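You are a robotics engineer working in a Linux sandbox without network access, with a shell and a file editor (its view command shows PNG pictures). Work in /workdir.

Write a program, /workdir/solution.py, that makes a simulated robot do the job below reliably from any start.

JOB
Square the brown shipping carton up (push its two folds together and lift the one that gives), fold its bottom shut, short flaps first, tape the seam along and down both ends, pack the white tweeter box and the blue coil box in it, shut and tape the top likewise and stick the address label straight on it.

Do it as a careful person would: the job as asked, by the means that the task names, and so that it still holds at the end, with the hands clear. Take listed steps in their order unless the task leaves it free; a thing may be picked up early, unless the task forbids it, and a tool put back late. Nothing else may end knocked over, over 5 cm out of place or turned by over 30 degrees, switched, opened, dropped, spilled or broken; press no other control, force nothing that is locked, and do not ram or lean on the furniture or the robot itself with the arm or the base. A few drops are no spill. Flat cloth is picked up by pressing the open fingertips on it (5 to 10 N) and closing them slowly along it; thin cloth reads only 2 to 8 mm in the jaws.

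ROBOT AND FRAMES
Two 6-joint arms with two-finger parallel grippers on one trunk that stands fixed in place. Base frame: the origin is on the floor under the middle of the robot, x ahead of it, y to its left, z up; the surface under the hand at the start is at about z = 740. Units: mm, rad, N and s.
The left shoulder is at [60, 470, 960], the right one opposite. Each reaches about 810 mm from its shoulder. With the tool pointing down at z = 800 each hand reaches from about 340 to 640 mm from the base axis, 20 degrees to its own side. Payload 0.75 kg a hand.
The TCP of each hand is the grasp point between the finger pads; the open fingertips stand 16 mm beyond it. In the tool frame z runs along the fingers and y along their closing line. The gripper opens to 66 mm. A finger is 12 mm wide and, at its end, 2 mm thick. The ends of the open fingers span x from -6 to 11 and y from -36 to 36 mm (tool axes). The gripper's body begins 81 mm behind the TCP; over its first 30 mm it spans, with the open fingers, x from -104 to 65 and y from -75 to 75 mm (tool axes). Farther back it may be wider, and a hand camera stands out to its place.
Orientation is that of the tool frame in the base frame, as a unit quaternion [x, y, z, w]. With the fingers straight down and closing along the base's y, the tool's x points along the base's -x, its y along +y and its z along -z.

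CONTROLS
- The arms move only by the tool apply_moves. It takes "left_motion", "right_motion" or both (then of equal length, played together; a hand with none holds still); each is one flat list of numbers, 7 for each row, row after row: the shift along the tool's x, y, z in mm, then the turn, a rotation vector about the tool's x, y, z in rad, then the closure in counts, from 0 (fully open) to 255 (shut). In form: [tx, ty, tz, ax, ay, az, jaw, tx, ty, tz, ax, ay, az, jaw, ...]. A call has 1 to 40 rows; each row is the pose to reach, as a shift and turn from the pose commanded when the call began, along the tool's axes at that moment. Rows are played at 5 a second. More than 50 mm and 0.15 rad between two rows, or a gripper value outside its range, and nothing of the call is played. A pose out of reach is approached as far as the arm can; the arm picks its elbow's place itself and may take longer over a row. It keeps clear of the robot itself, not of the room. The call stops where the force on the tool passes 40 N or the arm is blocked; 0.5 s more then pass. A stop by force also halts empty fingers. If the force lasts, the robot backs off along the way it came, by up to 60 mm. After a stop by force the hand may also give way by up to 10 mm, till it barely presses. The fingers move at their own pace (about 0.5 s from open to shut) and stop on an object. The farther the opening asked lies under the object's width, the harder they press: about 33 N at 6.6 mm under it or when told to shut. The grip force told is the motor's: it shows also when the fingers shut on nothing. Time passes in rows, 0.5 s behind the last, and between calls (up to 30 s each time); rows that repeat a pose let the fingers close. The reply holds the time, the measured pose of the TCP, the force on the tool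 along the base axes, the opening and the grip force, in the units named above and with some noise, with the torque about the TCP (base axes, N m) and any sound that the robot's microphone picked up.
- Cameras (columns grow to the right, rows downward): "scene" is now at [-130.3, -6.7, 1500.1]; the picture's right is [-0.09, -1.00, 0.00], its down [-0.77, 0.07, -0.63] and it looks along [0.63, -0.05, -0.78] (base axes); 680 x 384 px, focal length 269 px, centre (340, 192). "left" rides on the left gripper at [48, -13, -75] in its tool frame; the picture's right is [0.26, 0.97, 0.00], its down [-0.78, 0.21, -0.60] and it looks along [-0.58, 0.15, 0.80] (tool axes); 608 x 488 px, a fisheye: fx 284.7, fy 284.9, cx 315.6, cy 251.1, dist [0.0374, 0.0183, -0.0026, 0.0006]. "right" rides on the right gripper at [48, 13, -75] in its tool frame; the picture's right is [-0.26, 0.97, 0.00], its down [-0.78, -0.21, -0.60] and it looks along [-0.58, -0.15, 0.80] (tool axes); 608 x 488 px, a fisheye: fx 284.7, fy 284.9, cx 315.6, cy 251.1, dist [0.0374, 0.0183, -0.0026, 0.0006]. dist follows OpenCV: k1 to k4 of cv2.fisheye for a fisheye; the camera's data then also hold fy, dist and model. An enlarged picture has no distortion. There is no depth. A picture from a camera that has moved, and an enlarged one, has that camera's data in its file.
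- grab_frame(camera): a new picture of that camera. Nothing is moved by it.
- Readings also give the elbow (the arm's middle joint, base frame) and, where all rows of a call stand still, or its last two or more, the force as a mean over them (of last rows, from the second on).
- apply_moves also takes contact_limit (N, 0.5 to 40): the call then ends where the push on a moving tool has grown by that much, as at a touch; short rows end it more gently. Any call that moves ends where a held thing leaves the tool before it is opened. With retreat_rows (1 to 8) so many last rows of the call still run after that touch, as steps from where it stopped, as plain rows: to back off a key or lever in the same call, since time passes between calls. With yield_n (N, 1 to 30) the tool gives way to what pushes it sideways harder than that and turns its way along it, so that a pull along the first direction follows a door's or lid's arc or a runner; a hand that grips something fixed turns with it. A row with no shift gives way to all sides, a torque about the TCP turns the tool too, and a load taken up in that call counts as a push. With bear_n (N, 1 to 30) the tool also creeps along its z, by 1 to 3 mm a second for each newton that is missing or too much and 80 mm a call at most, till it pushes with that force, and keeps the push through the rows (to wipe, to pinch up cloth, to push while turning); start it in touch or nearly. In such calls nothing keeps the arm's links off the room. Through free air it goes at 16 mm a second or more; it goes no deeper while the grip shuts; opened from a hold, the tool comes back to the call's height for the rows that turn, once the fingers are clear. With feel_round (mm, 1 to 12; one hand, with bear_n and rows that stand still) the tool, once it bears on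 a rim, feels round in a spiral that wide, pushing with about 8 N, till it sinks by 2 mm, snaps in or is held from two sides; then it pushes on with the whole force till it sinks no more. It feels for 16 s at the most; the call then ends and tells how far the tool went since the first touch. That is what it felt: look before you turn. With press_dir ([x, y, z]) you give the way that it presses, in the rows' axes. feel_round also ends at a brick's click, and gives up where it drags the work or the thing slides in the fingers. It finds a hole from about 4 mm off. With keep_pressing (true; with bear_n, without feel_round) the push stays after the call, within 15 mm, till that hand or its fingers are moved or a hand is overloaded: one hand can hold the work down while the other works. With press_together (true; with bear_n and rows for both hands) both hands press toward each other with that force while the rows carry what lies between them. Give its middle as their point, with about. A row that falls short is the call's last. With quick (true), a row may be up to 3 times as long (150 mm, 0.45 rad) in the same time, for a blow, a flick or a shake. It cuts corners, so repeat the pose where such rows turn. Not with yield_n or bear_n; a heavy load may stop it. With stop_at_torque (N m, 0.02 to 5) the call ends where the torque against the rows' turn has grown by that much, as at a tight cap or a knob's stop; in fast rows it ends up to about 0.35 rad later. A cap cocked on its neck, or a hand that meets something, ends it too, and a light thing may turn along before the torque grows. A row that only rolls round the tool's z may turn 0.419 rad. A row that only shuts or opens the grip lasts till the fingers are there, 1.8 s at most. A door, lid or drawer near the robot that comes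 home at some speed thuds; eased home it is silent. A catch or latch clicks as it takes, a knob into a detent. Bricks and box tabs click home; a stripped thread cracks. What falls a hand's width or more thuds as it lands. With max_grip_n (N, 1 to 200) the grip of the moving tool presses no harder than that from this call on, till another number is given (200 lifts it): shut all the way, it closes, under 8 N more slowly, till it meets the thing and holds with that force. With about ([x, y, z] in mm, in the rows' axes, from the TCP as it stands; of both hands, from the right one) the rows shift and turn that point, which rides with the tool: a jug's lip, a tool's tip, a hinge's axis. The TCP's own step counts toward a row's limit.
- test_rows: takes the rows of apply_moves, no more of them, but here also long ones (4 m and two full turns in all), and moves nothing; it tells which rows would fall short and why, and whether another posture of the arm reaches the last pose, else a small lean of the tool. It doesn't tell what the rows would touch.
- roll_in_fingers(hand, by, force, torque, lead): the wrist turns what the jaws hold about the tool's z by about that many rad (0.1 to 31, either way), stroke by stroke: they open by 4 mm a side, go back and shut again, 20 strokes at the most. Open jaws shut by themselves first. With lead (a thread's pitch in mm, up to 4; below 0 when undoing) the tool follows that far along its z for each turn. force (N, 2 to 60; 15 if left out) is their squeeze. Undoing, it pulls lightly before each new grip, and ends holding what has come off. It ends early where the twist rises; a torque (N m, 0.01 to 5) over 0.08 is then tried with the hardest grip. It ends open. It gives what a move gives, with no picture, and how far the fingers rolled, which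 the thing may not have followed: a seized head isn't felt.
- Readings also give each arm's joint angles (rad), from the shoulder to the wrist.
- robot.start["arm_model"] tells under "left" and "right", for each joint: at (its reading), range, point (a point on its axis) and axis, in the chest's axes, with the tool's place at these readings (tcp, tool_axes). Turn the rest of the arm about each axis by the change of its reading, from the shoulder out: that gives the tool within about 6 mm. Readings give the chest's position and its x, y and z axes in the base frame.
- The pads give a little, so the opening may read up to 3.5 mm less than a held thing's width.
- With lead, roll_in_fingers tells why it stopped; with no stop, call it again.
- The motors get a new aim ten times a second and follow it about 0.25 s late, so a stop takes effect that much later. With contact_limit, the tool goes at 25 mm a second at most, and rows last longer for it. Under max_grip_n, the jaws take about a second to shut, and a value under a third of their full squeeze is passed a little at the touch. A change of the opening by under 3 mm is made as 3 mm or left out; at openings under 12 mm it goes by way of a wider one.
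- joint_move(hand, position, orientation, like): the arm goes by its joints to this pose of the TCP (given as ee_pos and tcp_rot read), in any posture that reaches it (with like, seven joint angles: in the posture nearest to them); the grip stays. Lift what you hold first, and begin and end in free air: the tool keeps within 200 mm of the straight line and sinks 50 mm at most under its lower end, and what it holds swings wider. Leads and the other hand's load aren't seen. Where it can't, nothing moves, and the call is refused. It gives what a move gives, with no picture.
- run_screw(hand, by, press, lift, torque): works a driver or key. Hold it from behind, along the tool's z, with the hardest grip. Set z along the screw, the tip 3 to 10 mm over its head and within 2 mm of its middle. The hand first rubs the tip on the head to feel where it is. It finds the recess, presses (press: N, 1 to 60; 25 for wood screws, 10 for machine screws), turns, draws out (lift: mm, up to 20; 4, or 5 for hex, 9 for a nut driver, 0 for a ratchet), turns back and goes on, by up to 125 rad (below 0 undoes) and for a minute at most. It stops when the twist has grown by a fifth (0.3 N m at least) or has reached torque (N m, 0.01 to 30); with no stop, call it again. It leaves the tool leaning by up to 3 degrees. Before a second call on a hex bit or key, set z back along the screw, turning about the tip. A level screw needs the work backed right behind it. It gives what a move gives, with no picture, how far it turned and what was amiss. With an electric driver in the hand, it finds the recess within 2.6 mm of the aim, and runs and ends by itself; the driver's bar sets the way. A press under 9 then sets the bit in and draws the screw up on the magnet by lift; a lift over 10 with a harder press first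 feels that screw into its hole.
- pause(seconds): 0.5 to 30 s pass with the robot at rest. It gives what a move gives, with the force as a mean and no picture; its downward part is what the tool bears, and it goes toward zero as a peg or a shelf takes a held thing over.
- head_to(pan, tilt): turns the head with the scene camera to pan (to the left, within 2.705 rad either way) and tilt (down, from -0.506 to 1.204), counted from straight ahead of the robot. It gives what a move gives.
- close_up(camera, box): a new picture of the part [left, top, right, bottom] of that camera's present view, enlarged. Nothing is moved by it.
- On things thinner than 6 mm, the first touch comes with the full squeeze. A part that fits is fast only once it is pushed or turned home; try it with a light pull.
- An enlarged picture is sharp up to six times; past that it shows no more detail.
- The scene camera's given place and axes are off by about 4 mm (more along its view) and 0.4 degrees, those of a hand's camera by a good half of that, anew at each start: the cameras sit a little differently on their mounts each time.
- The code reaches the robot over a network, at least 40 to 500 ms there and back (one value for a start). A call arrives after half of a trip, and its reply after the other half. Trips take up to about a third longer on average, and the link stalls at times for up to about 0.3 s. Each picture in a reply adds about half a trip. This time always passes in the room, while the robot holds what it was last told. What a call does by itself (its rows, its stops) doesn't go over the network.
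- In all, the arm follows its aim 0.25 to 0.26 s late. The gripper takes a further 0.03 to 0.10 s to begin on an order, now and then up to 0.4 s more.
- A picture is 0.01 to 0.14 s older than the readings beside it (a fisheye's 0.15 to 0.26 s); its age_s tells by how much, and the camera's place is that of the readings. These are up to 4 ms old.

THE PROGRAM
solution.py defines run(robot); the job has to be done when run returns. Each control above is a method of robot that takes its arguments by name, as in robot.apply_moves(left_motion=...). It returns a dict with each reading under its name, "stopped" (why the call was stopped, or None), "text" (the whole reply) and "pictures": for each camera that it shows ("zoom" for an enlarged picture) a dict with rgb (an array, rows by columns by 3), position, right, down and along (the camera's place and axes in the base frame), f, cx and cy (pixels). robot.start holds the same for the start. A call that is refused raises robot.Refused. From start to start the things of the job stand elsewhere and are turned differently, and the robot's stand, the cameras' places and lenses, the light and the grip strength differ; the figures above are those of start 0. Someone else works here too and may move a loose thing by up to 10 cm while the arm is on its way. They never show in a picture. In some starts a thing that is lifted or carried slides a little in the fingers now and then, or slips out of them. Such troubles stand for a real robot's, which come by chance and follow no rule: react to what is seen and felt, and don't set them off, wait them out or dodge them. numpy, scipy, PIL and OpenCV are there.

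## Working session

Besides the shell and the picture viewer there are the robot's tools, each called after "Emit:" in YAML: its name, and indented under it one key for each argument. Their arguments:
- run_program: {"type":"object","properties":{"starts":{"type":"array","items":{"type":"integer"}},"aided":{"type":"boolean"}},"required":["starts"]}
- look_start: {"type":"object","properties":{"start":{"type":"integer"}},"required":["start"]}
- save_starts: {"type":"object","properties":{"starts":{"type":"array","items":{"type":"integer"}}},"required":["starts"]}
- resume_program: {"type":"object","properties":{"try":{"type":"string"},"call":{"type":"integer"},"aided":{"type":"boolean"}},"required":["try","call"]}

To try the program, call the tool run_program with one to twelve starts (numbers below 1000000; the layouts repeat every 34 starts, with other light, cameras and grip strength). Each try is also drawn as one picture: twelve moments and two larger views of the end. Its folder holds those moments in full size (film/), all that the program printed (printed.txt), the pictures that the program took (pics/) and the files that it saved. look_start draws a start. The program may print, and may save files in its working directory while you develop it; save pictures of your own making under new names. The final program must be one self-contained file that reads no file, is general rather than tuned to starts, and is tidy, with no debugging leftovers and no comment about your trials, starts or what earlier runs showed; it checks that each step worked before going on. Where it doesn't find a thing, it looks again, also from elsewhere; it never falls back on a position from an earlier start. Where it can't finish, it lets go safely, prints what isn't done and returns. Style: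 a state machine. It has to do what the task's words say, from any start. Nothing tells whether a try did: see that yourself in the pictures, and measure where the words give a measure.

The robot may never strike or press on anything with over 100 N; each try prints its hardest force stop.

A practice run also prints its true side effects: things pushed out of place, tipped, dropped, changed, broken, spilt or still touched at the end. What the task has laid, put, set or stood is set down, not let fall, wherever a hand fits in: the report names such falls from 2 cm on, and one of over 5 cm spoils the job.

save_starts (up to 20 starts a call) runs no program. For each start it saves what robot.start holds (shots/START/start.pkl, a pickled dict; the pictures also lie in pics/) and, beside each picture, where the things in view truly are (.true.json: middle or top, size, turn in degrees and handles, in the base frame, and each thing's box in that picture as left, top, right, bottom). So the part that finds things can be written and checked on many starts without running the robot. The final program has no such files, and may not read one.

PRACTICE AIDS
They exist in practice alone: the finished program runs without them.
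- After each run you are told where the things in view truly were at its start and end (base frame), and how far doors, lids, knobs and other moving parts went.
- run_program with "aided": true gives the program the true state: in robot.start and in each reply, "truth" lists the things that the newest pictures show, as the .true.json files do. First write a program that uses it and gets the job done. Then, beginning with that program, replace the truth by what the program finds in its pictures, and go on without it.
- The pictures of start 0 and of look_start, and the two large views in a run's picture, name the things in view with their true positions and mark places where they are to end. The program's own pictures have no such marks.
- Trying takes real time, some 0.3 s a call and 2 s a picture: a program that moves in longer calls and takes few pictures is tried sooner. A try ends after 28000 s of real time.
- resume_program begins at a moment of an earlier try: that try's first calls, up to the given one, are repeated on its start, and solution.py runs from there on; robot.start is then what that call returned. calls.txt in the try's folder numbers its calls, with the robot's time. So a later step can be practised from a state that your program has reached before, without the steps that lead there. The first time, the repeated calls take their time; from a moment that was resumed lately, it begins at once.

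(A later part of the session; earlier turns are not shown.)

```bash
cd /workdir; cat dev/base.py
```

```text
import numpy as np, cv2, json, pickle, time
from scipy.spatial.transform import Rotation as Rot
np.set_printoptions(precision=1,suppress=True,linewidth=200)
X,Y,Z=np.eye(3)
def V(*a): return np.array(a,float)
def unit(v): v=np.asarray(v,float); return v/np.linalg.norm(v)
def rot(axis,deg): return Rot.from_rotvec(unit(axis)*np.radians(deg)).as_matrix()
def rv(R): return Rot.from_matrix(R).as_rotvec()
def mat(v): return Rot.from_rotvec(v).as_matrix()
DOWN=np.diag([-1.,1,-1])
def tool(az,tilt=0,roll=0):
    """fingers lean by tilt (deg from straight down) toward azimuth az; roll about the fingers"""
    return rot(Z,az)@rot(Y,-tilt)@DOWN@rot(Z,roll)
SH={'left':V(60,470,960),'right':V(60,-470,960)}
SG={'left':-1,'right':1}
LO=V(-3.054,-1.815,0.035,-3.054,-1.8326,-3.054);HI=V(3.054,1.2217,3.1067,3.054,2.199,3.054)
def _rz(a): c,s=np.cos(a),np.sin(a); return np.array([[c,-s,0],[s,c,0],[0,0,1]])
def _ry(a): c,s=np.cos(a),np.sin(a); return np.array([[c,0,s],[0,1,0],[-s,0,c]])
def chain(h,q):
    s=SG[h];R1=_rz(s*q[0]);R2=R1@_ry(q[1]);e=SH[h]+R2@V(59.55,0,300);R3=R2@_ry(q[2]);w=e+R3@V(0,0,300)
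    R4=R3@_rz(s*q[3]);R5=R4@_ry(q[4]);R6=R5@_rz(s*q[5]);p=w+R6@V(0,0,199.7)
    return p,R6,[SH[h],SH[h],e,w,w,w],[s*Z,R1[:,1],R1[:,1],s*R3[:,2],R4[:,1],s*R5[:,2]]
def fk(h,q): return chain(h,q)[:2]
def ik(h,p,R,flip=False):
    s=SG[h];w=p-R[:,2]*199.7-SH[h];a=np.arctan2(w[1],w[0]);r=np.hypot(w[0],w[1]);d=np.linalg.norm(w)
    L1=np.hypot(59.55,300);o=np.arctan2(59.55,300)
    c=(d*d-L1*L1-300**2)/(2*L1*300)
    if abs(c)>1: return None
    b=np.arccos(c);t=np.arctan2(r,w[2])-np.arctan2(300*np.sin(b),L1+300*np.cos(b))
    q1=t-o;q2=b+o
    M=(_rz(a)@_ry(q1+q2)).T@R
    q4=np.arccos(np.clip(M[2,2],-1,1));q3=np.arctan2(M[1,2],M[0,2]);q5=np.arctan2(M[2,1],-M[2,0])
    if flip: q4=-q4;q3=q3-np.sign(q3)*np.pi;q5=q5-np.sign(q5)*np.pi
    return V(s*a,q1,q2,s*q3,q4,s*q5)
def ok(q,m=0.03): return q is not None and (q>LO+m).all() and (q<HI-m).all()
class Counted:
    def __init__(s,robot): s._r=robot;s.n=0
    def __getattr__(s,k):
        f=getattr(s._r,k)
        if k in ('start','Refused'): return f
        def g(**kw):
            s.n+=1
            return f(**kw)
        return g
class Bot:
    def __init__(s,robot,load=None):
        s.r=Counted(robot);s.last=robot.start;s.v={}
        s.cmd={h:s.pose(h) for h in SH};s.jaw={h:0 for h in SH}
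        s.truth={}
        if load:
            s.cmd,s.jaw,s.v,s.r.n,s.last,s.sc=pickle.load(open('/workdir/runs/'+load+'.pkl','rb'))
        s.sent,s.slack,s.trim=s.v.pop('_m',None) or (dict(s.cmd),{h:np.zeros(6) for h in SH},{h:np.zeros(6) for h in SH})
        s.note(robot.start)
    def mark(s,name):
        print('MARK',name,s.r.n)
        sc=getattr(s,'sc',None)
        pickle.dump((s.cmd,s.jaw,{**s.v,'_m':(s.sent,s.slack,s.trim)},s.r.n,{k:v for k,v in s.last.items() if k!='pictures'},sc and {k:v for k,v in sc.items() if k!='rgb'}),open(name+'.pkl','wb'))
    def head(s,pan,tilt): s.note(s.r.head_to(pan=pan,tilt=tilt));s.sc=None
    def note(s,r):
        for t in r.get('truth') or []: s.truth[t['name'].replace('brown shipping carton','C').strip()]=t
        if 'left_ee_pos' in r: s.last=r
        return r
    def pose(s,h): return np.array(s.last[h+'_ee_pos']),Rot.from_quat(s.last[h+'_tcp_rot']).as_matrix()
    def q(s,h): return np.delete(np.array(s.last[h+'_joint angles']),2)
    def force(s,h): return np.array(s.last[h+'_ft_force'])
    def lead(s,h,q):
        r=(np.hypot(*(chain(h,q)[2][3]-SH[h])[:2])-450)/100
        band=V(0.12,1.0+0.2*r,0.38,0.1,0.2,0.18);sag=V(0,(0.15 if h=='left' else 0.5)+0.3*r,0.15,0,0.1,0)
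        return np.radians(s.slack[h]*band-sag)+s.trim[h]
    def play(s,paths,**kw):
        """paths: hand -> list of (p,R,jaw)"""
        n=max(len(v) for v in paths.values())
        paths={h:v+[v[-1]]*(n-len(v)) for h,v in paths.items()}
        rows={}
        for h,v in paths.items():
            Q=track(h,s.q(h),[s.cmd[h]]+v)
            if np.isnan(Q[1:]).any() or (Q[1:]<LO).any() or (Q[1:]>HI).any() or np.abs(np.diff(Q,axis=0)).max()>0.35: show(h,s.q(h),v,'WARN');raise SystemExit
            rows[h]=[]
            for q0,q1,P in zip(Q[:-1],Q[1:],v):
                s.slack[h]=np.clip(s.slack[h]+np.clip(np.degrees(q1-q0)/0.12,-1.2,1.2),-1,1)
                rows[h].append((*fk(h,q1+s.lead(h,q1)),P[2]))
        out={h:[] for h in rows};prev={h:s.sent[h] for h in rows}
        for k in range(n):
            m=int(max(max(np.ceil(np.linalg.norm(v[k][0]-prev[h][0])/48),np.ceil(np.linalg.norm(rv(prev[h][1].T@v[k][1]))/0.145),1) for h,v in rows.items()))
            for h,v in rows.items():
                p0,R0=prev[h][:2];p,R,j=v[k];w=rv(R0.T@R)
                out[h]+=[(p0+(p-p0)*i/m,R0@mat(w*i/m),j) for i in range(1,m+1)];prev[h]=v[k]
        for i in range(0,len(out[h]),40):
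            a={}
            for h,v in out.items():
                p0,R0=s.sent[h]
                a[h+'_motion']=[float(x) for p,R,j in v[i:i+40] for x in (*(R0.T@(p-p0)),*rv(R0.T@R),j)]
            r=s.note(s.r.apply_moves(**a,**kw))
            for h,v in out.items():
                p,R,j=v[i:i+40][-1];s.sent[h]=(p,R);s.jaw[h]=j
            if 'out of reach' in r['text']: print('SHORT',[l for l in r['text'].split('\n') if 'out of reach' in l]);raise SystemExit
            if r['stopped']:
                print('STOP',r['stopped'][:90])
                for h in paths: s.cmd[h]=s.sent[h]=s.pose(h);s.slack[h]=np.zeros(6)
                return r
        for h,v in paths.items(): s.cmd[h]=v[-1][:2]
        return r
    def err(s,h):
        p,R=fk(h,s.q(h));return p-s.cmd[h][0]
    def settle(s,*hs,n=3,tol=1.5):
        for k in range(n):
            todo=[h for h in hs if np.linalg.norm(s.err(h))>tol]
            if not todo: return
            for h in todo:
                e=track(h,s.q(h),[s.cmd[h]])[0]-s.q(h);big=np.abs(e)>np.radians(0.12)
                flip=big&(e*s.slack[h]<0);s.slack[h]=np.where(big,np.sign(e),s.slack[h]);s.trim[h]+=e*big*np.where(flip,0.5,0.8)
            s.play({h:[(*s.cmd[h],s.jaw[h])]*2 for h in todo})
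    def line(s,h,pts,step=30,ang=0.12):
        p0,R0=s.cmd[h];j=s.jaw[h];out=[]
        for pt in pts:
            p=p0 if pt[0] is None else np.asarray(pt[0],float);R=R0 if len(pt)<2 or pt[1] is None else pt[1]
            if len(pt)>2: j=pt[2]
            w=rv(R0.T@R);n=int(max(1,np.ceil(np.linalg.norm(p-p0)/step),np.ceil(np.linalg.norm(w)/ang)))
            out+=[(p0+(p-p0)*k/n,R0@mat(w*k/n),j) for k in range(1,n+1)]
            p0,R0=p,R
        return out
    def go(s,h,p=None,R=None,jaw=None,step=30,ang=0.12,**kw):
        return s.play({h:s.line(h,[(p,R,s.jaw[h] if jaw is None else jaw)],step,ang)},**kw)
    def jm(s,h,p,R):
        q=ik(h,p,R)
        r=s.note(s.r.joint_move(hand=h,position=[float(x) for x in p],orientation=[float(x) for x in Rot.from_matrix(R).as_quat()],like=[float(x) for x in np.insert(q,2,0)]))
        s.cmd[h]=s.sent[h]=(np.asarray(p,float),R);s.slack[h]=np.zeros(6);s.trim[h]=np.zeros(6);return r
    def rep(s,h,tag=''):
        p,R=s.pose(h);pc,Rc=s.cmd[h]
        print(tag,h[0],'p',p,'err',p-pc,np.degrees(rv(R@Rc.T)),'F',s.force(h),'gap',s.last[h+'_finger_gap'])
    def grab(s,c): return s.note(s.r.grab_frame(camera=c))['pictures'][c]
    def zoom(s,c,box): return s.note(s.r.close_up(camera=c,box=[int(x) for x in box]))['pictures']['zoom']
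def project(c,P):
    d=np.atleast_2d(P)-c['position'];x,y,z=d@c['right'],d@c['down'],d@c['along']
    if c.get('model')=='fisheye':
        r=np.hypot(x,y)+1e-9;t=np.arctan2(r,z);k=c['dist'];td=t*(1+k[0]*t**2+k[1]*t**4+k[2]*t**6+k[3]*t**8)
        return np.stack([c['cx']+c['f']*td*x/r,c['cy']+c['fy']*td*y/r],-1)
    return np.stack([c['cx']+c['f']*x/z,c['cy']+c['f']*y/z],-1)
def rays(c,uv):
    uv=np.atleast_2d(uv).astype(float);x=(uv[:,0]-c['cx'])/c['f'];y=(uv[:,1]-c['cy'])/c.get('fy',c['f']);z=np.ones(len(x))
    if c.get('model')=='fisheye':
        td=np.hypot(x,y)+1e-9;t=td.copy();k=c['dist']
        for _ in range(12): t=td/(1+k[0]*t**2+k[1]*t**4+k[2]*t**6+k[3]*t**8)
        x,y,z=x/td*np.sin(t),y/td*np.sin(t),np.cos(t)
    d=np.outer(x,c['right'])+np.outer(y,c['down'])+np.outer(z,c['along'])
    return d/np.linalg.norm(d,axis=1,keepdims=True)
def onz(c,uv,z):
    d=rays(c,uv);return c['position']+d*((z-c['position'][2])/d[:,2])[:,None]
def zoom_at(b,cam,P,half):
    u,v=project(cam,P)[0];w=half;h=half*384/680
    l=np.clip(u-w,0,680-2*w);t=np.clip(v-h,0,384-2*h)
    return b.zoom('scene',[l,t,l+2*w,t+2*h])
def loadpic(f):
    c=json.load(open(f.replace('.png','.json')))
    for k in ('position','right','down','along'): c[k]=np.array(c[k])
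    c['rgb']=cv2.imread(f)[:,:,::-1].copy();return c
def snap(b,P,half=110,tag=''):
    c=getattr(b,'sc',None)
    if c is None: c=b.sc=b.grab('scene')
    b.truth={}
    z=zoom_at(b,c,P,half);T=b.truth
    s=' '.join('%s%s=%.0f'%(k.split()[1][0],k.split()[2][0],t['now']) for k,t in sorted(T.items()) if 'now' in t and k[0]=='C' and (abs(t['now'])>1.5 and k!='C back wall'))
    if 'C back wall' in T: s+=' th=%.0f'%(180-T['C back wall']['now'])
    C=T.get('C');I=T.get('C inside')
    print('SNAP',tag,s,'C',C and ([int(x) for x in C['centre']],int(C['yaw']),C['tilt']),'I',I and [int(x) for x in I['top']])
    return z
def gunpose(b):
    g=b.truth.get('red tape gun')
    return g and (g['centre'],g['yaw'],g['tilt'],g['foot_top_z'],g.get('handles'))
def state(b,P,half=100):
    c=getattr(b,'sc',None)
    if c is None: c=b.sc=b.grab('scene')
    b.truth={};zoom_at(b,c,P,half);T=b.truth
    th=[T[k]['now'] for k in ('C left wall','C right wall') if k in T]+[180-T[k]['now'] for k in ('C back wall',) if k in T]
    return (th[0] if th else -1),(T['C']['tilt'] if 'C' in T else -1)
def tip(b,h,o=V(0,0,16)):
    p,Rr=b.pose(h);return p+Rr@o
def track(h,q,poses):
    out=[]
    for P in poses:
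        c=[]
        for f in (0,1):
            k=ik(h,P[0],P[1],f)
            if k is None: continue
            for i in (3,5): k[i]+=2*np.pi*np.round((q[i]-k[i])/(2*np.pi))
            c.append(k)
        if not c: out.append(q*np.nan);continue
        q=min(c,key=lambda k:np.abs(k-q).sum());out.append(q)
    return np.array(out)
def show(h,q,poses,tag=''):
    Q=np.degrees(track(h,q,poses+poses[-1:]));print(tag,h[0],'min',np.nanmin(Q,0).round(),'max',np.nanmax(Q,0).round(),'step %.0f'%np.nanmax(np.abs(np.diff(Q,axis=0))),'NAN' if np.isnan(Q).any() else '')
def box(b,P=V(380,-150,880),half=130,tag='',end='bottom'):
    """upright carton from truth: centre, u (left wall -> right wall), v (front -> back)"""
    c=getattr(b,'sc',None)
    if c is None: c=b.sc=b.grab('scene')
    b.truth={};zoom_at(b,c,P,half);T=b.truth
    W={k:np.array(T[n]['centre']) for k,n in (('f','C'),('b','C back wall'),('l','C left wall'),('r','C right wall')) if n in T}
    fl=' '.join('%s%s=%.0f'%(k.split()[1][0],k.split()[2][0],t['now']) for k,t in sorted(T.items()) if k.endswith('flap') and abs(t['now'])>1.5)
    th=[T[k]['now'] for k in ('C left wall','C right wall') if k in T]+[180-T[k]['now'] for k in ('C back wall',) if k in T]
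    cen=(W['f']+W['b'])/2 if 'f' in W and 'b' in W else (W['l']+W['r'])/2 if 'l' in W and 'r' in W else None
    print('BOX',tag,cen,'yaw',T['C']['yaw'] if 'C' in T else None,'tilt',T['C']['tilt'] if 'C' in T else None,'th',th[:1],fl,[k for k in T if 'tape' in k and 'gun' not in k] or '')
    return cen,W
def frame(b,tag=''):
    cen,W=box(b,tag=tag)
    u=unit((W['r']-W['l'])*V(1,1,0)) if 'r' in W and 'l' in W else rot(Z,b.truth['C']['yaw'])@X
    return cen,u,np.cross(Z,u)
def azim(d): return np.degrees(np.arctan2(d[1],d[0]))
def gunframe(b,h='right',P=None):
    """true gun pose: roller centre and axes (y from the closing line)"""
    b.truth={};p,Rr=b.pose(h);b.grab(h)
    if 'red tape gun' not in b.truth: print('no gun',list(b.truth));return None,None
    g=b.truth['red tape gun']
    cen=np.array(g['centre']);d=unit(cen-np.array(g['handles'][0]));y=Rr[:,1]*b.v.get('gs',-1)
    z=unit(np.cross(d,y));y=np.cross(z,d);G=np.stack([d,y,z],1)@rot(Z,-np.degrees(np.arctan2(17,93)))
    return cen-G@V(-141.5,50.5,0),G
def gunR(s,lean):
    l=np.radians(lean);x=-(np.cos(l)*Z+np.sin(l)*s);y=-s*np.cos(l)+Z*np.sin(l)
    return np.stack([x,y,np.cross(x,y)],1)
class GunT:
    """roller control from the true state (practice only)"""
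    def __init__(g,b,c,s,T): g.b,g.c,g.s,g.T=b,c,s,T;g.w=np.cross(Z,s)
    def P(g,a,z,lean,w=0,top=0,wall=0):
        Rt=gunR(g.s,lean)@g.T[1].T;r=Rt@g.T[0];f=Z*top+g.s*wall
        return (g.c+g.s*a+Z*z+g.w*w-r-f/1.0,mat(-np.cross(r,f)/4200)@Rt,255)
    def mv(g,*P,step=8,ang=0.05): g.b.play({'right':g.b.line('right',[g.P(*p) for p in P],step=step,ang=ang)})
    def go(g,*p,step=5): g.mv(p,step=step);return g.look(p)
    def cal(g):
        O,G=gunframe(g.b);pc,Rc=g.b.cmd['right'];g.T=[Rc.T@(O-pc),Rc.T@G]
    def look(g,tag=''):
        b=g.b;O,G=gunframe(b)
        if O is None: return
        p,Rr=b.pose('right');d=O-g.c;r=V(d@g.s,d@g.w,d[2])
        fl=[int(b.truth[k]['now']) for k in ('C front bottom flap','C back bottom flap') if k in b.truth]
        print(tag,'rol',r.round(),'ln %.0f sd %.0f'%(-np.degrees(np.arcsin(G[:,0]@g.s)),np.degrees(np.arcsin(G[2,2]))),'in',(Rr.T@(O-p)).round(),fl,b.truth['C inside']['top'] if 'C inside' in b.truth else '',[(k,t) for k,t in b.truth.items() if 'tape' in k and 'gun' not in k] or '')
        return r
def couple(b,c,push,turn,ang,rad,z):
    """two fingertips on opposite walls swing the carton about its middle; ang = polar angle of the left tip, push = azimuth of its push"""
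    L,R='left','right'
    def P(t,back=0,up=0):
        a=ang+t;e=rot(Z,a)@X;n=-rot(Z,push+t)@X
        pl=c+e*rad+n*back+Z*(z+up*0.7)+V(-.25,.5,0)*up;pr=c-e*rad-n*back+Z*(z+up)
        az=np.clip((push+t+180)%360-180,-85,-50)
        RL=tool(az,np.clip(30+(np.linalg.norm((pl-SH[L])[:2])-620)*0.18,30,60),0);RR=tool(push+t+180,25,180)
        return (pl-RL[:,2]*16,RL,255),(pr-RR[:,2]*16,RR,255)
    def both(seq,step=12): b.play({L:b.line(L,[P(*s)[0] for s in seq],step=step),R:b.line(R,[P(*s)[1] for s in seq],step=step)})
    for h,i in ((L,0),(R,1)):
        p,Rr,_=P(0,20,120)[i]
        if np.linalg.norm(rv(b.cmd[h][1].T@Rr))>2: b.jm(h,p+Z*40,Rr)
    both([(0,20,120)],25);both([(0,20,0)],20)
    T=np.linspace(0,turn,16)
    b.play({L:[P(0,10)[0]]+[P(t)[0] for t in T],R:[P(0,10)[1]]+[P(t)[1] for t in T]})
    both([(turn,20,0)]);both([(turn,20,120)],25)
def gunarc(o,yaw,e,t):
    x=rot(Z,yaw)@X;e=np.radians(e);return (o+(-245*np.cos(e)+26*np.sin(e))*x+(245*np.sin(e)+26*np.cos(e))*Z,tool(yaw,t))
def hold(b,c,u,top):
    L='left';RL=tool(azim(u),35,180);p=V(*c[:2],top)-u*82-RL[:,2]*16
    b.jm(L,p+V(-30,60,130),RL);b.play({L:b.line(L,[(p+Z*40,RL,0),(p+Z*10,RL),(p-Z*9,RL)],step=10)})
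def session(b,c,u,top,h=V(371,-628,766),yaw=10):
    L,R='left','right';x=rot(Z,yaw)@X;Rg=tool(yaw);c=V(*c[:2],top)
    b.go(R,V(*b.cmd[R][0][:2],1100));b.jm(R,h+Z*250,Rg)
    b.play({R:b.line(R,[(h+Z*60,Rg,0),(h,Rg,0)],step=20)});b.play({R:[(h,Rg,255)]*5})
    o=h+x*245-Z*26
    b.play({R:b.line(R,[gunarc(o,yaw,*s) for s in [(10,0),(20,0),(30,5),(40,15),(48,30),(50,45)]],step=15,ang=0.08)})
    g=GunT(b,c,u,None);g.cal()
    b.play({R:b.line(R,[(b.cmd[R][0]+Z*60,tool(yaw,35)),(V(430,-560,1130),tool(yaw,10))],step=15,ang=0.08)})
    g.mv((80,60,35),step=15);g.cal();g.mv((-20,45,25),step=15);g.cal();g.go(-20,30,22);g.cal()
    g.mv((-20,-3,22));g.go(112,-3,22);g.mv((120,25,45),(145,5,72));g.cal();g.mv((140,-5,72));g.cal()
    g.go(112,0,72);g.go(112,-45,72)
    g.mv((150,-45,60),(230,-20,30,110),step=15);b.zoom(R,[200,0,508,248])
    b.play({R:b.line(R,[(V(440,-590,1080),tool(yaw,15)),(gunarc(o,yaw,50,35)[0]+Z*30,tool(yaw,35))]+[gunarc(o,yaw,*s) for s in [(50,35),(40,20),(30,5),(15,0),(0,0)]],step=15,ang=0.08)})
    b.play({R:b.line(R,[(None,None,0),(None,None,0),(b.cmd[R][0]+Z*250,None)])})
    b.go(L,b.cmd[L][0]+Z*30,step=8);b.go(L,b.cmd[L][0]+V(0,80,80))
```

```bash
cd /workdir; cat dev/see.py; cat scratch/he.py
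```

```text
from base import *
import itertools
from scipy.ndimage import map_coordinates
def ramp(x,a,b): return np.clip((x-a)/(b-a),0,1)
def colours(pic):
    if 'maps' in pic: return pic['maps']
    im=cv2.GaussianBlur(pic['rgb'].astype(np.float32),(0,0),0.8);r,g,b=np.moveaxis(np.log(im+4),2,0)
    warm,green,lum=r-b,g-(r+b)/2,im.max(2)
    grey=(np.abs(warm)<0.22)&(np.abs(green)<0.1)&(lum>90)
    w0,g0,l0=[np.median(m[grey]) for m in (warm,green,lum)] if grey.mean()>0.02 else (0.03,0.02,170)
    warm-=w0;green-=g0;lit=ramp(lum/l0,0.16,0.26);red=ramp(-green,0.13,0.23)
    m={'card':ramp(warm,0.17,0.33)*lit*(1-red),'orange':ramp(warm,0.4,0.65)*lit*(1-red),'red':red*ramp(warm,0.2,0.4)*lit,
       'blue':ramp(-warm,0.3,0.55)*lit,'white':(1-ramp(np.abs(warm-0.08),0.3,0.5))*ramp(lum/l0,0.4,0.6)}
    m['dark']=(1-ramp(lum/l0,0.35,0.55))*(1-ramp(np.abs(warm),0.2,0.4))
    pic['maps']=m;return m
def part(c,size,R,kind): return (np.asarray(c,float),np.asarray(R,float),np.asarray(size,float)/2,kind)
def first_hit(parts,o,d):
    best=np.full(len(d),np.inf);who=np.full(len(d),-1)
    for i,(c,R,h,k) in enumerate(parts):
        oo=(o-c)@R;dd=d@R+1e-12;t0,t1=(-h-oo)/dd,(h-oo)/dd;near=np.minimum(t0,t1).max(1);far=np.maximum(t0,t1).min(1)
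        m=(near<far)&(near>0)&(near<best);best[m]=near[m];who[m]=i
    return who,best
def outline(pic,parts,gap=8):
    I,Lc,Tn=[],[],[]
    for i,(c,R,h,k) in enumerate(parts):
        if k is None: continue
        eye=(pic['position']-c)@R
        for a in range(3):
            if h[a]<6: continue
            b,e=(a+1)%3,(a+2)%3;t=np.arange(gap/2+2,2*h[a]-gap/2-2,gap)-h[a]
            for sb,se in itertools.product((-1,1),repeat=2):
                if (sb*eye[b]>h[b])==(se*eye[e]>h[e]): continue
                p=np.zeros((len(t),3));p[:,a]=t;p[:,b]=sb*h[b];p[:,e]=se*h[e]
                I+=[i]*len(t);Lc.append(p);Tn.append(np.tile(R[:,a],(len(t),1)))
    I=np.array(I);Lc=np.vstack(Lc);P=place(parts,I,Lc);uv=project(pic,P);t=project(pic,P+np.vstack(Tn))-uv
    n=t[:,::-1]*V(1,-1)/(np.linalg.norm(t,axis=1,keepdims=True)+1e-9)
    inward=project(pic,P+(np.array([p[0] for p in parts])[I]-P)*0.01)-uv;n*=-np.sign((inward*n).sum(1))[:,None]
    kinds=np.array([str(p[3]) for p in parts]+['']);H,W=pic['rgb'].shape[:2];dist=np.linalg.norm(P-pic['position'],axis=1)
    wi,di=first_hit(parts,pic['position'],rays(pic,uv-n*0.3));m=(kinds[wi]==kinds[I])&(di>dist-15)
    for d in (1.5,4):
        wo,do=first_hit(parts,pic['position'],rays(pic,uv+n*d));m&=(kinds[wo]!=kinds[I])&(do>dist-3)
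    m&=(uv>6).all(1)&(uv<V(W,H)-6).all(1)&((P-pic['position'])@pic['along']>0.45*dist)
    return I[m],Lc[m],uv[m],n[m],kinds[I[m]],kinds[wo[m]]
def place(parts,I,Lc):
    C=np.array([p[0] for p in parts]);R=np.array([p[1] for p in parts]);return C[I]+np.einsum('nij,nj->ni',R[I],Lc)
def seek(pic,uv,n,kind,reach,w=4):
    maps=colours(pic);d=np.arange(-reach-w,reach+w+1);pts=uv[:,None]+n[:,None]*d[:,None]-0.5
    get=lambda m,s:map_coordinates(m,[pts[s,:,1],pts[s,:,0]],order=1,mode='nearest')
    prof=np.zeros(pts.shape[:2])
    for k in set(kind): prof[kind==k]=get(maps[k],kind==k)
    ker=np.r_[np.linspace(0.5,1,w),0,-np.linspace(1,0.5,w)];ker/=ker[:w].sum()
    win=lambda a:np.lib.stride_tricks.sliding_window_view(a,2*w+1,1)
    S=win(prof)@ker;hid=win(get(maps['dark'],slice(None)))[:,:,w+2:].mean(2)>0.5
    k=np.argmax(S*~hid-0.25*np.abs(d[w:-w])/reach,1);r=np.arange(len(k));k1=np.clip(k,1,2*reach-1)
    a,b,c=S[r,k1-1],S[r,k1],S[r,k1+1];off=k1-reach+np.clip((a-c)/(2*np.minimum(a-2*b+c,-1e-6)),-1,1)
    return off,(b>0.45)&~hid[r,k]&(k==k1),hid[:,reach]
def fit(model,x0,sigma,reaches=(14,8,5,4),gap=8):
    """model(x) -> parts, pictures"""
    x0=np.array(x0,float);x=x0.copy();sigma=np.array(sigma,float)
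    for reach in reaches:
        parts,pics=model(x);obs=[];seen=0
        for pic in pics:
            I,Lc,uv,n,kind,_=outline(pic,parts,gap)
            off,good,hid=seek(pic,uv,n,kind,reach) if len(I) else (np.zeros(0),np.zeros(0,bool),np.zeros(0,bool))
            seen+=(~hid|good).sum();obs.append((I[good],Lc[good],n[good],(uv+n*off[:,None])[good]))
        def res(x):
            parts,pics=model(x)
            return np.concatenate([((project(pic,place(parts,I,Lc))-to)*n).sum(1) for pic,(I,Lc,n,to) in zip(pics,obs) if len(I)]+[[]])
        r=res(x)
        if len(r)<6: return x,0.0,0,np.diag(sigma**2)
        J=np.stack([(res(x+np.eye(len(x))[i]*sigma[i]*0.01)-r)/0.01 for i in range(len(x))],1);dx=np.zeros(len(x))
        for s in (reach/2,reach/3,max(1,reach/5),max(0.8,reach/8)):
            w=1/(1+((r+J@dx)/s)**2)**2/2.0**2;A=J.T@(J*w[:,None])+np.eye(len(x))
            dx=-np.linalg.solve(A,J.T@(w*r)+(x-x0)/sigma)
        x=x+dx*sigma
    n=int((np.abs(r+J@dx)<2).sum())
    return x,n/max(seen,1),n,np.linalg.inv(A)*np.outer(sigma,sigma)
def moved(pic,about,shift,turn):
    R=mat(turn);colours(pic)
    return {**pic,'position':about+shift+R@(pic['position']-about),**{k:R@np.asarray(pic[k]) for k in ('right','down','along')}}
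def draw(pic,parts,col=(0,255,0)):
    im=np.ascontiguousarray(pic['rgb'][:,:,::-1]).copy();I,Lc,uv,n,kind,_=outline(pic,parts,4)
    for p in uv: im[int(p[1]),int(p[0])]=col
    return im
def flat_parts(c,yaw):
    R=rot(Z,yaw);c=V(*c[:2],740)
    return [part(c+R@V(0,0,1.5),(222,252,3),R,'card'),part(c+R@V(150,0,10.5),(222,252,3),R,'card'),part(c+R@V(75,0,6),(371,244,9),R,'card')]
def truth_parts(T):
    P=[]
    if 'C' in T: P+=flat_parts(T['C']['centre'],T['C']['yaw'])
    for n,k in (('orange parts tray','orange'),('white tweeter box','white'),('blue coil box','blue'),('label feeder',None)):
        t=T.get(n)
        if t: P.append(part(t['centre'],t['size'],rot(Z,t['yaw']),k))
    return P
import sys;sys.path.insert(0,'dev')
from see import *
ims=[];OUT={}
for st in (27,22,3):
    T,D=pickle.load(open(f'runs/067_start{st}/D.pkl','rb'));parts=truth_parts(T);out=[]
    for k,(h,q,sl,pic) in enumerate(D):
        about=fk(h,q)[0] if q is not None else pic['position']
        model=lambda x:(parts,[moved(pic,about,x[:3],np.radians(x[3:]))])
        t=time.time();x,fr,n,C=fit(model,np.zeros(6),[8,8,8,4,4,4] if q is not None else [4,4,4,.4,.4,.4],(30,20,12,8,5,4))
        out.append((h,q,sl,x,fr,n,C))
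        if st==27 and k%3==0: print(h,x,'%.2f'%fr,n,np.sqrt(np.diag(C)),'%.2fs'%(time.time()-t))
        if st==27 and k in (1,9,12,30,33,36): ims.append(cv2.resize(draw(model(x)[1][0],parts),(608,488)))
    OUT[st]=out
pickle.dump(OUT,open('scratch/he.pkl','wb'));cv2.imwrite('scratch/m.png',np.vstack([np.hstack(ims[:3]),np.hstack(ims[3:])]))
```

```bash
cd /workdir; for e in e9 e14 e15 e16 e19 e33 e35 e40 e41 e42 e43; do echo "#### $e"; cat dev/$e.py; done
```

```text
#### e9
def run(robot):
    b=Bot(robot);L,R='left','right'
    b.head(-0.35,0.85)
    state(b,V(400,-300,750))
    C=b.truth['C'];yaw=C['yaw'];u=rot(Z,yaw)@X;v=np.cross(Z,u);c=V(*C['centre'][:2],740)
    A=c-110*u;B=c+260*u
    RL=tool(yaw,35,90)
    RR=rot(v,14)@tool(yaw+90);off=V(0,-33,16)
    pl=A-7*u-16*RL[:,2]+Z*2
    pr=B+10*u-RR@off
    b.jm(R,pr+Z*100,RR);b.jm(L,pl+Z*140,RL)
    b.play({L:b.line(L,[(pl+Z*60,RL,255),(pl+Z*20,RL)]),R:b.line(R,[(pr+Z*60,RR,0),(pr+Z*20,RR)])})
    for dz in (6,1,-2):
        b.play({L:b.line(L,[(pl+Z*dz,RL)],step=4),R:b.line(R,[(pr+Z*dz,RR)],step=4)})
    z0=tip(b,R,off)[2]
    for k in range(8):
        e=z0+7-tip(b,R,off)[2]
        if e<0.7: break
        b.go(R,b.cmd[R][0]+Z*e)
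    p0=b.cmd[R][0]
    for push,lift in ((34,0),(36,24),(42,24),(48,24)):
        r=b.play({R:b.line(R,[(p0-u*push+Z*lift,None)],step=5)})
        th,tl=state(b,c+70*u)
        print(push,'F %.0f th %.0f/%d'%(b.force(R)@u,th,tl),end='|')
        if th>7: break
    print()
    t=tip(b,R,off);D=t-u*147;D[2]=743
    def arc(th,push=0,dz=0):
        t=np.radians(th);return D+150*np.cos(t)*u+Z*(150*np.sin(t)+dz)-u*push-RR@off
    for a,push in ((25,14),(45,8),(65,5),(86,3)):
        b.play({R:b.line(R,[(arc(a-10,push),None),(arc(a,push),None)],step=10)})
        print(a,state(b,c+70*u+Z*50),b.force(R),b.force(L))
    b.v=dict(u=u,c=c,yaw=yaw,D=D);b.mark('up')
    b.go(R,arc(86,3,-28),step=5);print(state(b,c+70*u+Z*50),b.force(R))
    b.play({L:b.line(L,[(pl-u*10+Z*8,RL),(pl-u*100+Z*120,RL),(pl-u*200+Z*250,RL)],step=15)});print(state(b,c+70*u+Z*50),b.force(R))
    for seq in ((95,105,115),(125,135),(120,105,92)):
        b.play({R:b.line(R,[(arc(a,0,-28),None) for a in seq],step=10)})
        print(seq,state(b,c+Z*50),b.force(R),b.truth['C']['centre'])
    b.go(R,b.cmd[R][0]+Z*80,step=8);print(state(b,c+Z*50))
    b.r.pause(seconds=20);print(state(b,c+Z*50))
    b.mark('sq')
#### e14
def run(robot):
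    b=Bot(robot,'014_start27/up');L,R='left','right'
    u,c,yaw,D=[b.v[k] for k in ('u','c','yaw','D')];v=np.cross(Z,u)
    RR=b.cmd[R][1];off=V(0,-33,16);pl,RL=b.cmd[L]
    def arc(th,push=0,dz=0):
        t=np.radians(th);return D+150*np.cos(t)*u+Z*(150*np.sin(t)+dz)-u*push-RR@off
    def wait(t):
        for k in range(t//30): b.r.pause(seconds=30)
    def tube():
        s=state(b,V(400,-230,800),130);C=b.truth['C'];yaw=C['yaw'];u=rot(Z,yaw)@X;v=np.cross(Z,u);print('tube',s,C['centre'],yaw)
        return V(*C['centre'][:2],740),yaw,u,v
    b.go(R,arc(86,3,-4),step=5)
    b.play({L:b.line(L,[(pl-u*10+Z*8,RL),(pl-u*100+Z*120,RL),(pl-u*200+Z*250,RL)],step=15)})
    b.play({R:b.line(R,[(arc(a,3,-6),None) for a in (90,95,100,105,110,115,120,125,130,132)],step=10)})
    wait(90);tube()
    b.play({R:b.line(R,[(arc(a,3,12),None) for a in (128,120,110,100,95)]+[(arc(90,0,70),None)],step=10)})
    c,yaw,u,v=tube();b.mark('sq')
    Rp=tool(yaw+90,15);p=c-140*v+Z*156
    b.go(R,b.cmd[R][0]+Z*20,jaw=255)
    b.play({R:b.line(R,[(p+Z*60,Rp),(p,Rp),(p+v*62,Rp),(p+v*40+Z*90,Rp,0)],step=15)})
    c,yaw,u,v=tube()
    Rg=tool(yaw+90,50,90);g=c+u*45-v*88+Z*152-Rg[:,2]*16
    path=b.line(R,[(g-v*55+Z*60,Rg),(g-v*55,Rg),(g,Rg)],step=15);show(R,b.q(R),path)
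    b.play({R:path});b.rep(R)
    g=g+Z*22-v*4;b.go(R,g,jaw=255,step=5);b.rep(R);tube()
    b.v=dict(u=u,v=v,yaw=yaw);b.mark('pinch')
    g2=V(450,-195,1065);Rz=rot(Z,-88-yaw)
    path=[(g+(g2-g)*V(k/16,k/16,min(1,k/10)),rot(u,-50*max(0,k-3)/13)@Rg,255) for k in range(1,17)];show(R,b.q(R),path)
    b.play({R:path});box(b)
    b.play({R:b.line(R,[(g2,Rz@rot(u,-58)@Rg),(g2-Z*60,None)],step=10)});box(b)
    for k in range(8):
        b.go(R,b.cmd[R][0]-Z*8,step=4);cen,W=box(b);print(b.pose(R)[0],b.force(R))
        if cen[2]<868: break
    b.mark('stood')
#### e15
def run(robot):
    b=Bot(robot,'026_start27/sq');L,R='left','right'
    def tube():
        s=state(b,V(400,-230,800),130);C=b.truth['C'];yaw=C['yaw'];u=rot(Z,yaw)@X;v=np.cross(Z,u);print('tube',s,C['centre'],yaw)
        return V(*C['centre'][:2],740),yaw,u,v
    c,yaw,u,v=tube()
    Rp=tool(yaw+90,15);p=c-140*v+Z*156
    b.go(R,b.cmd[R][0]+Z*20,jaw=255)
    b.play({R:b.line(R,[(p+Z*60,Rp),(p,Rp),(p+v*62,Rp),(p+v*40+Z*90,Rp,0)],step=15)})
    c,yaw,u,v=tube()
    Rg=tool(yaw+90,50,-90);g=c-v*88+Z*152-Rg[:,2]*16
    b.play({R:b.line(R,[(g-v*55+Z*60,Rg),(g-v*55,Rg),(g,Rg)],step=15)});b.rep(R)
    g=g+Z*22-v*4;b.go(R,g,jaw=255,step=5);b.rep(R);tube()
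    b.v=dict(u=u,v=v,yaw=yaw);b.mark('pinch')
    g2=V(450,-195,1065);Rz=rot(Z,-90-yaw)
    path=[(g+(g2-g)*V(k/16,k/16,min(1,k/10)),rot(u,-50*max(0,k-3)/13)@Rg,255) for k in range(1,17)]
    b.play({R:path});box(b)
    b.play({R:b.line(R,[(g2,Rz@rot(u,-58)@Rg),(g2-Z*60,None)],step=10)});box(b)
    for k in range(8):
        b.go(R,b.cmd[R][0]-Z*8,step=4);cen,W=box(b);print(b.pose(R)[0],b.force(R))
        if cen[2]<868: break
    b.go(R,None,Rz@rot(u,-50)@Rg);box(b)
    b.go(R,jaw=100);b.go(R,b.cmd[R][0]+Z*70,step=15);box(b)
    b.mark('stood')
#### e16
def run(robot):
    b=Bot(robot,'027_start27/stood');L,R='left','right'
    def short(sg,roll):
        c,u,v=frame(b);n=-sg*u;H=V(*c[:2],913.5)-n*110
        R0=tool(azim(-n),45,roll);side=-R0[:,0]
        R1=rot(np.cross(side,Z),15)@tool(azim(-n),0,roll)
        def P(a,z,Rr): return (H+n*a+Z*(z+4)+side*22-Rr[:,2]*16,Rr,255)
        b.go(R,V(*b.cmd[R][0][:2],1070))
        b.play({R:b.line(R,[P(-15,130,R0),P(-15,92,R0)])});b.rep(R)
        for seq in ([P(-12,68,R0)],[P(5,52,R0)],[P(25,38,R0),P(37,22,R0)],[P(38,10,R1),P(38,0,R1)],[P(30,-26,R1)]):
            b.play({R:b.line(R,seq,step=6)});box(b)
        b.rep(R);b.r.pause(seconds=30);box(b)
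        b.play({R:b.line(R,[P(38,10,R1),P(38,110,R1)],step=15)});box(b)
    short(-1,90);b.mark('s1')
    short(1,-90);b.mark('s2')
#### e19
def run(robot):
    b=Bot(robot,'030_start27/s3');L,R='left','right'
    def crimp(sg,roll,fs):
        c,u,v=frame(b);n=-sg*u;H=V(*c[:2],913.5)-n*110
        R0=tool(azim(-n),0,roll);side=-R0[:,0]
        R1=rot(np.cross(side,Z),15)@R0
        def P(a,z,j=0): return (H+n*a+Z*(z+2)+side*22-R1[:,2]*16,R1,j)
        b.play({R:b.line(R,[P(15,110),P(15,20)])})
        for f in fs:
            b.play({R:b.line(R,[P(15,-30)],step=8)});box(b)
            r=b.play({R:[P(12,-30,255)]*8},max_grip_n=f);box(b,tag=f);b.rep(R);print(r['right_grasp_force'])
            b.play({R:b.line(R,[P(12,-30),P(12,-30),P(15,20)],step=15)});box(b)
        b.go(R,P(15,110)[0])
    crimp(-1,90,(10,18))
    crimp(1,-90,(33,));b.mark('s4')
#### e33
def run(robot):
    b=Bot(robot,'031_start27/s4');L,R='left','right';b.v['gs']=1
    c,u,v=frame(b);C=V(*c[:2],917.5)
    RL=tool(azim(u),40,180);RR=tool(azim(-u),30,180)
    def PL(a,z,uu=-60,j=255): return (C+u*uu-v*(76-a)+Z*(z+2)-RL[:,2]*16,RL,j)
    def PR(a,z,uu=-55): return (C+u*uu+v*(76-a)+Z*(z+2)-RR[:,2]*16,RR,255)
    def both(seq,step=6): b.play({L:b.line(L,[PL(*s) for s in seq],step=step),R:b.line(R,[PR(*s) for s in seq],step=step)})
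    b.jm(L,PL(-30,150,-100)[0],RL);print(np.degrees(b.q(L)))
    b.play({R:b.line(R,[PR(-30,130)])},max_grip_n=200)
    both([(-30,100),(-30,58)],15)
    both([(-8,58),(12,56),(29,50),(42,38),(50,20),(52,6),(52,-4)]);box(b)
    b.go(R,PR(52,-3,30)[0],step=10)
    b.play({L:b.line(L,[PL(52,5),PL(64,6,-70,128),PL(76,6,-80,0),PL(76,6,-80,0),PL(76,-9,-80,0)],step=6)});box(b);b.rep(L)
    b.go(R,PR(52,100,60)[0],step=15);c,u,v=frame(b);c[2]=919;b.rep(L)
    b.v.update(c=c,u=u);b.mark('held')
    yaw=10;x=rot(Z,yaw)@X;h=V(371,-628,766)
    Rg=tool(yaw)
    def inhand(tag):
        O,G=gunframe(b);p,Rr=b.pose(R);print(tag,'in',(Rr.T@(O-p)).round(),'O',O.round(),'el %.0f'%np.degrees(np.arcsin(-G[2,0])))
    b.go(R,V(*b.cmd[R][0][:2],1100))
    b.jm(R,h+Z*250,Rg)
    b.play({R:b.line(R,[(h+Z*60,Rg,0),(h,Rg,0)],step=20)})
    b.play({R:[(h,Rg,255)]*5})
    o=h+x*245-Z*26
    def arc(e,t): e=np.radians(e);return (o+(-245*np.cos(e)+26*np.sin(e))*x+(245*np.sin(e)+26*np.cos(e))*Z,tool(yaw,t))
    b.play({R:b.line(R,[arc(*s) for s in [(10,0),(20,0),(30,5),(40,15),(48,30),(50,50)]],step=15,ang=0.08)});inhand('')
    b.v.update(o=o,x=x);b.mark('gun')
    g=GunT(b,c,u,None);g.cal()
    b.play({R:b.line(R,[(b.cmd[R][0]+Z*20,tool(yaw,25)),(V(430,-560,1130),tool(yaw,10))],step=15,ang=0.08)})
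    g.mv((80,60,35),step=15);g.cal();g.go(-20,45,30,step=15);g.cal();g.go(-20,30,30);g.cal()
    b.v['T']=g.T;b.mark('pre');snap(b,c,90)
    g.go(-20,12,30,0,5);g.go(30,12,30,0,5);g.go(80,12,40,0,5);g.go(110,12,45,0,5);snap(b,c,90)
    g.go(124,5,50,0,3,3);g.go(125.5,-15,55,0,0,5);g.go(125.5,-58,55,0,0,5);snap(b,c,90)
    g.go(125.5,-58,42,0,0,4);g.go(125.5,-58,34,0,0,3);g.go(150,-50,45);snap(b,c,90)
    g.go(260,-40,30,step=15);b.grab(R);b.mark('taped')
#### e35
def run(robot):
    b=Bot(robot,'052_start27/down');L,R='left','right'
    b.go(L,b.cmd[L][0]+V(0,80,120))
    c,u,v=frame(b);c[2]=0;y=azim(u)
    couple(b,c,y+90,-83,y+180+42,114,885);c,u,v=frame(b);c[2]=0;y=azim(u)%360
    couple(b,c,y-180,-(y-80),y-23,123,885);c,u,v=frame(b);b.mark('turned')
    hold(b,c,-u,919);c,u,v=frame(b);session(b,c,-u,919);frame(b);b.mark('bottom');snap(b,c,80)
#### e40
def run(robot):
    b=Bot(robot,'056_start27/bottom');L,R='left','right'
    c,u,v=frame(b);u=-u;v=-v;yaw=azim(u);c=V(*c[:2],740)
    def P(h,vv,z,d,a=0):
        az=yaw if h==L else yaw+180;s=-1 if h==L else 1
        Rr=rot(u,-a if h==R else 30-a/2)@tool(az,38,90);o=V(0,33*s,16)*V(1,-1*s,1)
        o=V(0,-33*np.sign((tool(az,38,90))[2,1]),16)
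        return (c+v*vv+Z*z+u*s*d-Rr@o,Rr,0)
    def both(seq,step=12):
        r=b.play({h:b.line(h,[P(h,*s) for s in seq],step=step,ang=0.1) for h in (L,R)})
        if r['stopped']: snap(b,c+Z*120,80);raise SystemExit
    print(P(L,0,0,0)[1][:,2]*10,P(R,0,0,0,60)[1][:,2]*10)
    for h in (L,R): b.jm(h,*P(h,-58,280,140)[:2])
    both([(-58,240,132)],20);both([(-58,161,128)],15);b.settle(L,R)
    for d in range(120,100,-2):
        both([(-58,161,d)],6)
        lag=-b.err(L)@u+b.err(R)@u
        if lag>8: break
    print(d)
    for ph in (15,30,45,60,75,90):
        t=np.radians(ph);E=76-140*min(ph,60)/60
        both([(E-134*np.cos(t)+161*np.sin(t),134*np.sin(t)+161*np.cos(t)+(8 if ph<50 else -1),d,min(ph,60))],8);print(ph,b.err(L),b.err(R),end=' ');box(b)
    both([(97,133,128,60)],4);both([(97,133,135,60),(97,230,135,30)]);box(b);b.v.update(u=u,v=v,yaw=yaw);b.mark('side')
#### e41
def run(robot):
    b=Bot(robot,'063_start27/side');L,R='left','right'
    b.go(L,b.cmd[L][0]+V(0,150,60))
    cen,W=box(b);u=unit((W['l']-W['r'])*V(1,1,0));v=np.cross(Z,u);yaw=azim(u);c=V(*W['b'][:2],740);print(c,yaw)
    Rg=tool(yaw+90,50,-90);g=c-v*88+Z*155-Rg[:,2]*16
    b.go(R,b.cmd[R][0]+Z*60);b.jm(R,g-v*30+Z*130,Rg)
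    b.play({R:b.line(R,[(g-v*55+Z*60,Rg,0),(g-v*55,Rg)],step=15)});b.settle(R);b.go(R,g,step=15);b.rep(R)
    g=g+Z*22-v*4;b.go(R,g,jaw=255,step=5);b.rep(R);box(b)
    E0=c+v*52;E1=V(330,-230,740)-v*76
    def arc(ph,tl,up=12):
        t=np.radians(ph);E=E0+(E1-E0)*ph/90;Rr=tool(yaw+90,tl,-90)
        return (E+v*(-140*np.cos(t)+155*np.sin(t))+Z*(140*np.sin(t)+155*np.cos(t)+up)-Rr[:,2]*16,Rr,255)
    for seq in ([(15,50),(30,47)],[(45,32),(60,17)],[(75,2),(90,-10,10)],[(90,-5,0)],[(90,0,-2)]):
        b.play({R:b.line(R,[arc(*s) for s in seq],step=10)});print(seq,b.err(R),end=' ');box(b)
    b.go(R,jaw=150);b.go(R,b.cmd[R][0]+Z*120,step=15);box(b);b.mark('upright')
    b.head(0,0.95);c=b.grab('scene');zoom_at(b,c,V(335,67,750),57);zoom_at(b,c,V(500,10,800),57)
    print(b.truth['C inside'] if 'C inside' in b.truth else '')
#### e42
def run(robot):
    b=Bot(robot,'064_start27/upright');L,R='left','right'
    def see(n,P=V(335,0,760),half=110):
        b.truth={};zoom_at(b,b.sc,P,half);t=b.truth.get(n);print(n,t and (t['centre'],t['yaw'],t['tilt']));return t and (np.array(t['centre']),t['yaw'])
    b.head(-0.2,0.9);b.sc=b.grab('scene')
    c,y=see('orange parts tray');d=rot(Z,y)@X
    RL=tool(y+180,15,90);p=V(*c[:2],747)+d*91-RL[:,2]*16
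    b.jm(L,p+Z*150,RL);b.play({L:b.line(L,[(p+Z*25,RL,190)],step=20)});b.settle(L);b.go(L,p,step=5);b.rep(L)
    b.play({L:[(p,RL,255)]*6},max_grip_n=15);b.rep(L);see('orange parts tray',half=57)
    b.go(L,p+V(0,-66,0),step=8);b.rep(L);b.go(L,jaw=190);b.play({L:b.line(L,[(b.cmd[L][0]+Z*60,None),(V(300,200,1000),None)],step=20)})
    see('orange parts tray')
    cen,u,v=frame(b);u=-u;v=-v;print(v)
    for n,h,tl,z0 in (('white tweeter box',48,20,748),('blue coil box',40,5,795)):
        c,y=see(n);RR=tool(y-90,tl);p=c+Z*(h/2-14)-RR[:,2]*16
        b.play({R:b.line(R,[(V(*b.cmd[R][0][:2],1010),None,0),(V(*p[:2],1010),RR),(p+Z*35,RR)],step=25)});b.settle(R);b.grab(R)
        b.go(R,p,step=6);b.play({R:[(p,RR,255)]*7},max_grip_n=10);b.rep(R);see(n)
        RP=tool(azim(v),tl);q=V(*cen[:2],z0+h-14)+v*20-RP[:,2]*16
        b.play({R:b.line(R,[(V(*p[:2],1000),None),(V(*q[:2],1000),RP),(q+Z*60,RP)],step=20)});b.settle(R);b.grab(R)
        for dz in (45,30,20,10,0):
            b.go(R,q+Z*dz,step=5);print(dz,b.err(R),end=' ');see(n,cen+Z*80,70)
            if b.err(R)[2]>4: break
        b.grab(R);b.play({R:[(*b.cmd[R],0)]*4});b.go(R,q+Z*150,step=10);see(n,cen);box(b)
    b.grab(R);b.mark('packed')
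#### e43
def run(robot):
    b=Bot(robot);L,R='left','right';rng=np.random.default_rng(2);D=[]
    b.jm(L,V(330,300,1050),tool(-20,10));b.jm(R,V(350,-700,1100),tool(-30,10))
    for pan,tilt in ((-0.35,0.85),(0,0.95),(-0.6,0.8)):
        b.head(pan,tilt);c=b.grab('scene');D.append(('scene',None,None,c))
        D.append(('zoom',None,None,zoom_at(b,c,V(400,-250,750),170)))
    T=dict(b.truth)
    for h in (L,R):
        n=0
        while n<22:
            p=V(rng.uniform(280,430),rng.uniform(-200,50) if h==L else rng.uniform(-450,-30),rng.uniform(900,1020))
            Rr=tool(rng.uniform(-110,-30) if h==L else rng.uniform(-20,110),rng.uniform(0,50),rng.choice([0,90,180,-90]))
            q=ik(h,p,Rr)
            if not ok(q,0.15) or not ok(ik(h,p+Z*45,Rr),0.1) or q[2]<0.6 or abs(q[4])<0.3 or np.hypot(*(chain(h,q)[2][3]-SH[h])[:2])<230: continue
            look=Rr@V(-.58,0,.8);tg=unit(V(370,-100 if h==L else -250,740)-(p+Rr@V(48,0,-75)))
            if look@tg<0.8: continue
            try: b.jm(h,p+Z*40,Rr)
            except robot.Refused: continue
            b.go(h,p+rng.uniform(-15,15,3),step=20);b.r.pause(seconds=0.5)
            c=b.grab(h);D.append((h,b.q(h),b.slack[h].copy(),c));n+=1
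        b.jm(h,*((V(330,300,1050),tool(-20,10)) if h==L else (V(350,-700,1100),tool(-30,10))))
    pickle.dump((T,D),open('D.pkl','wb'))
```

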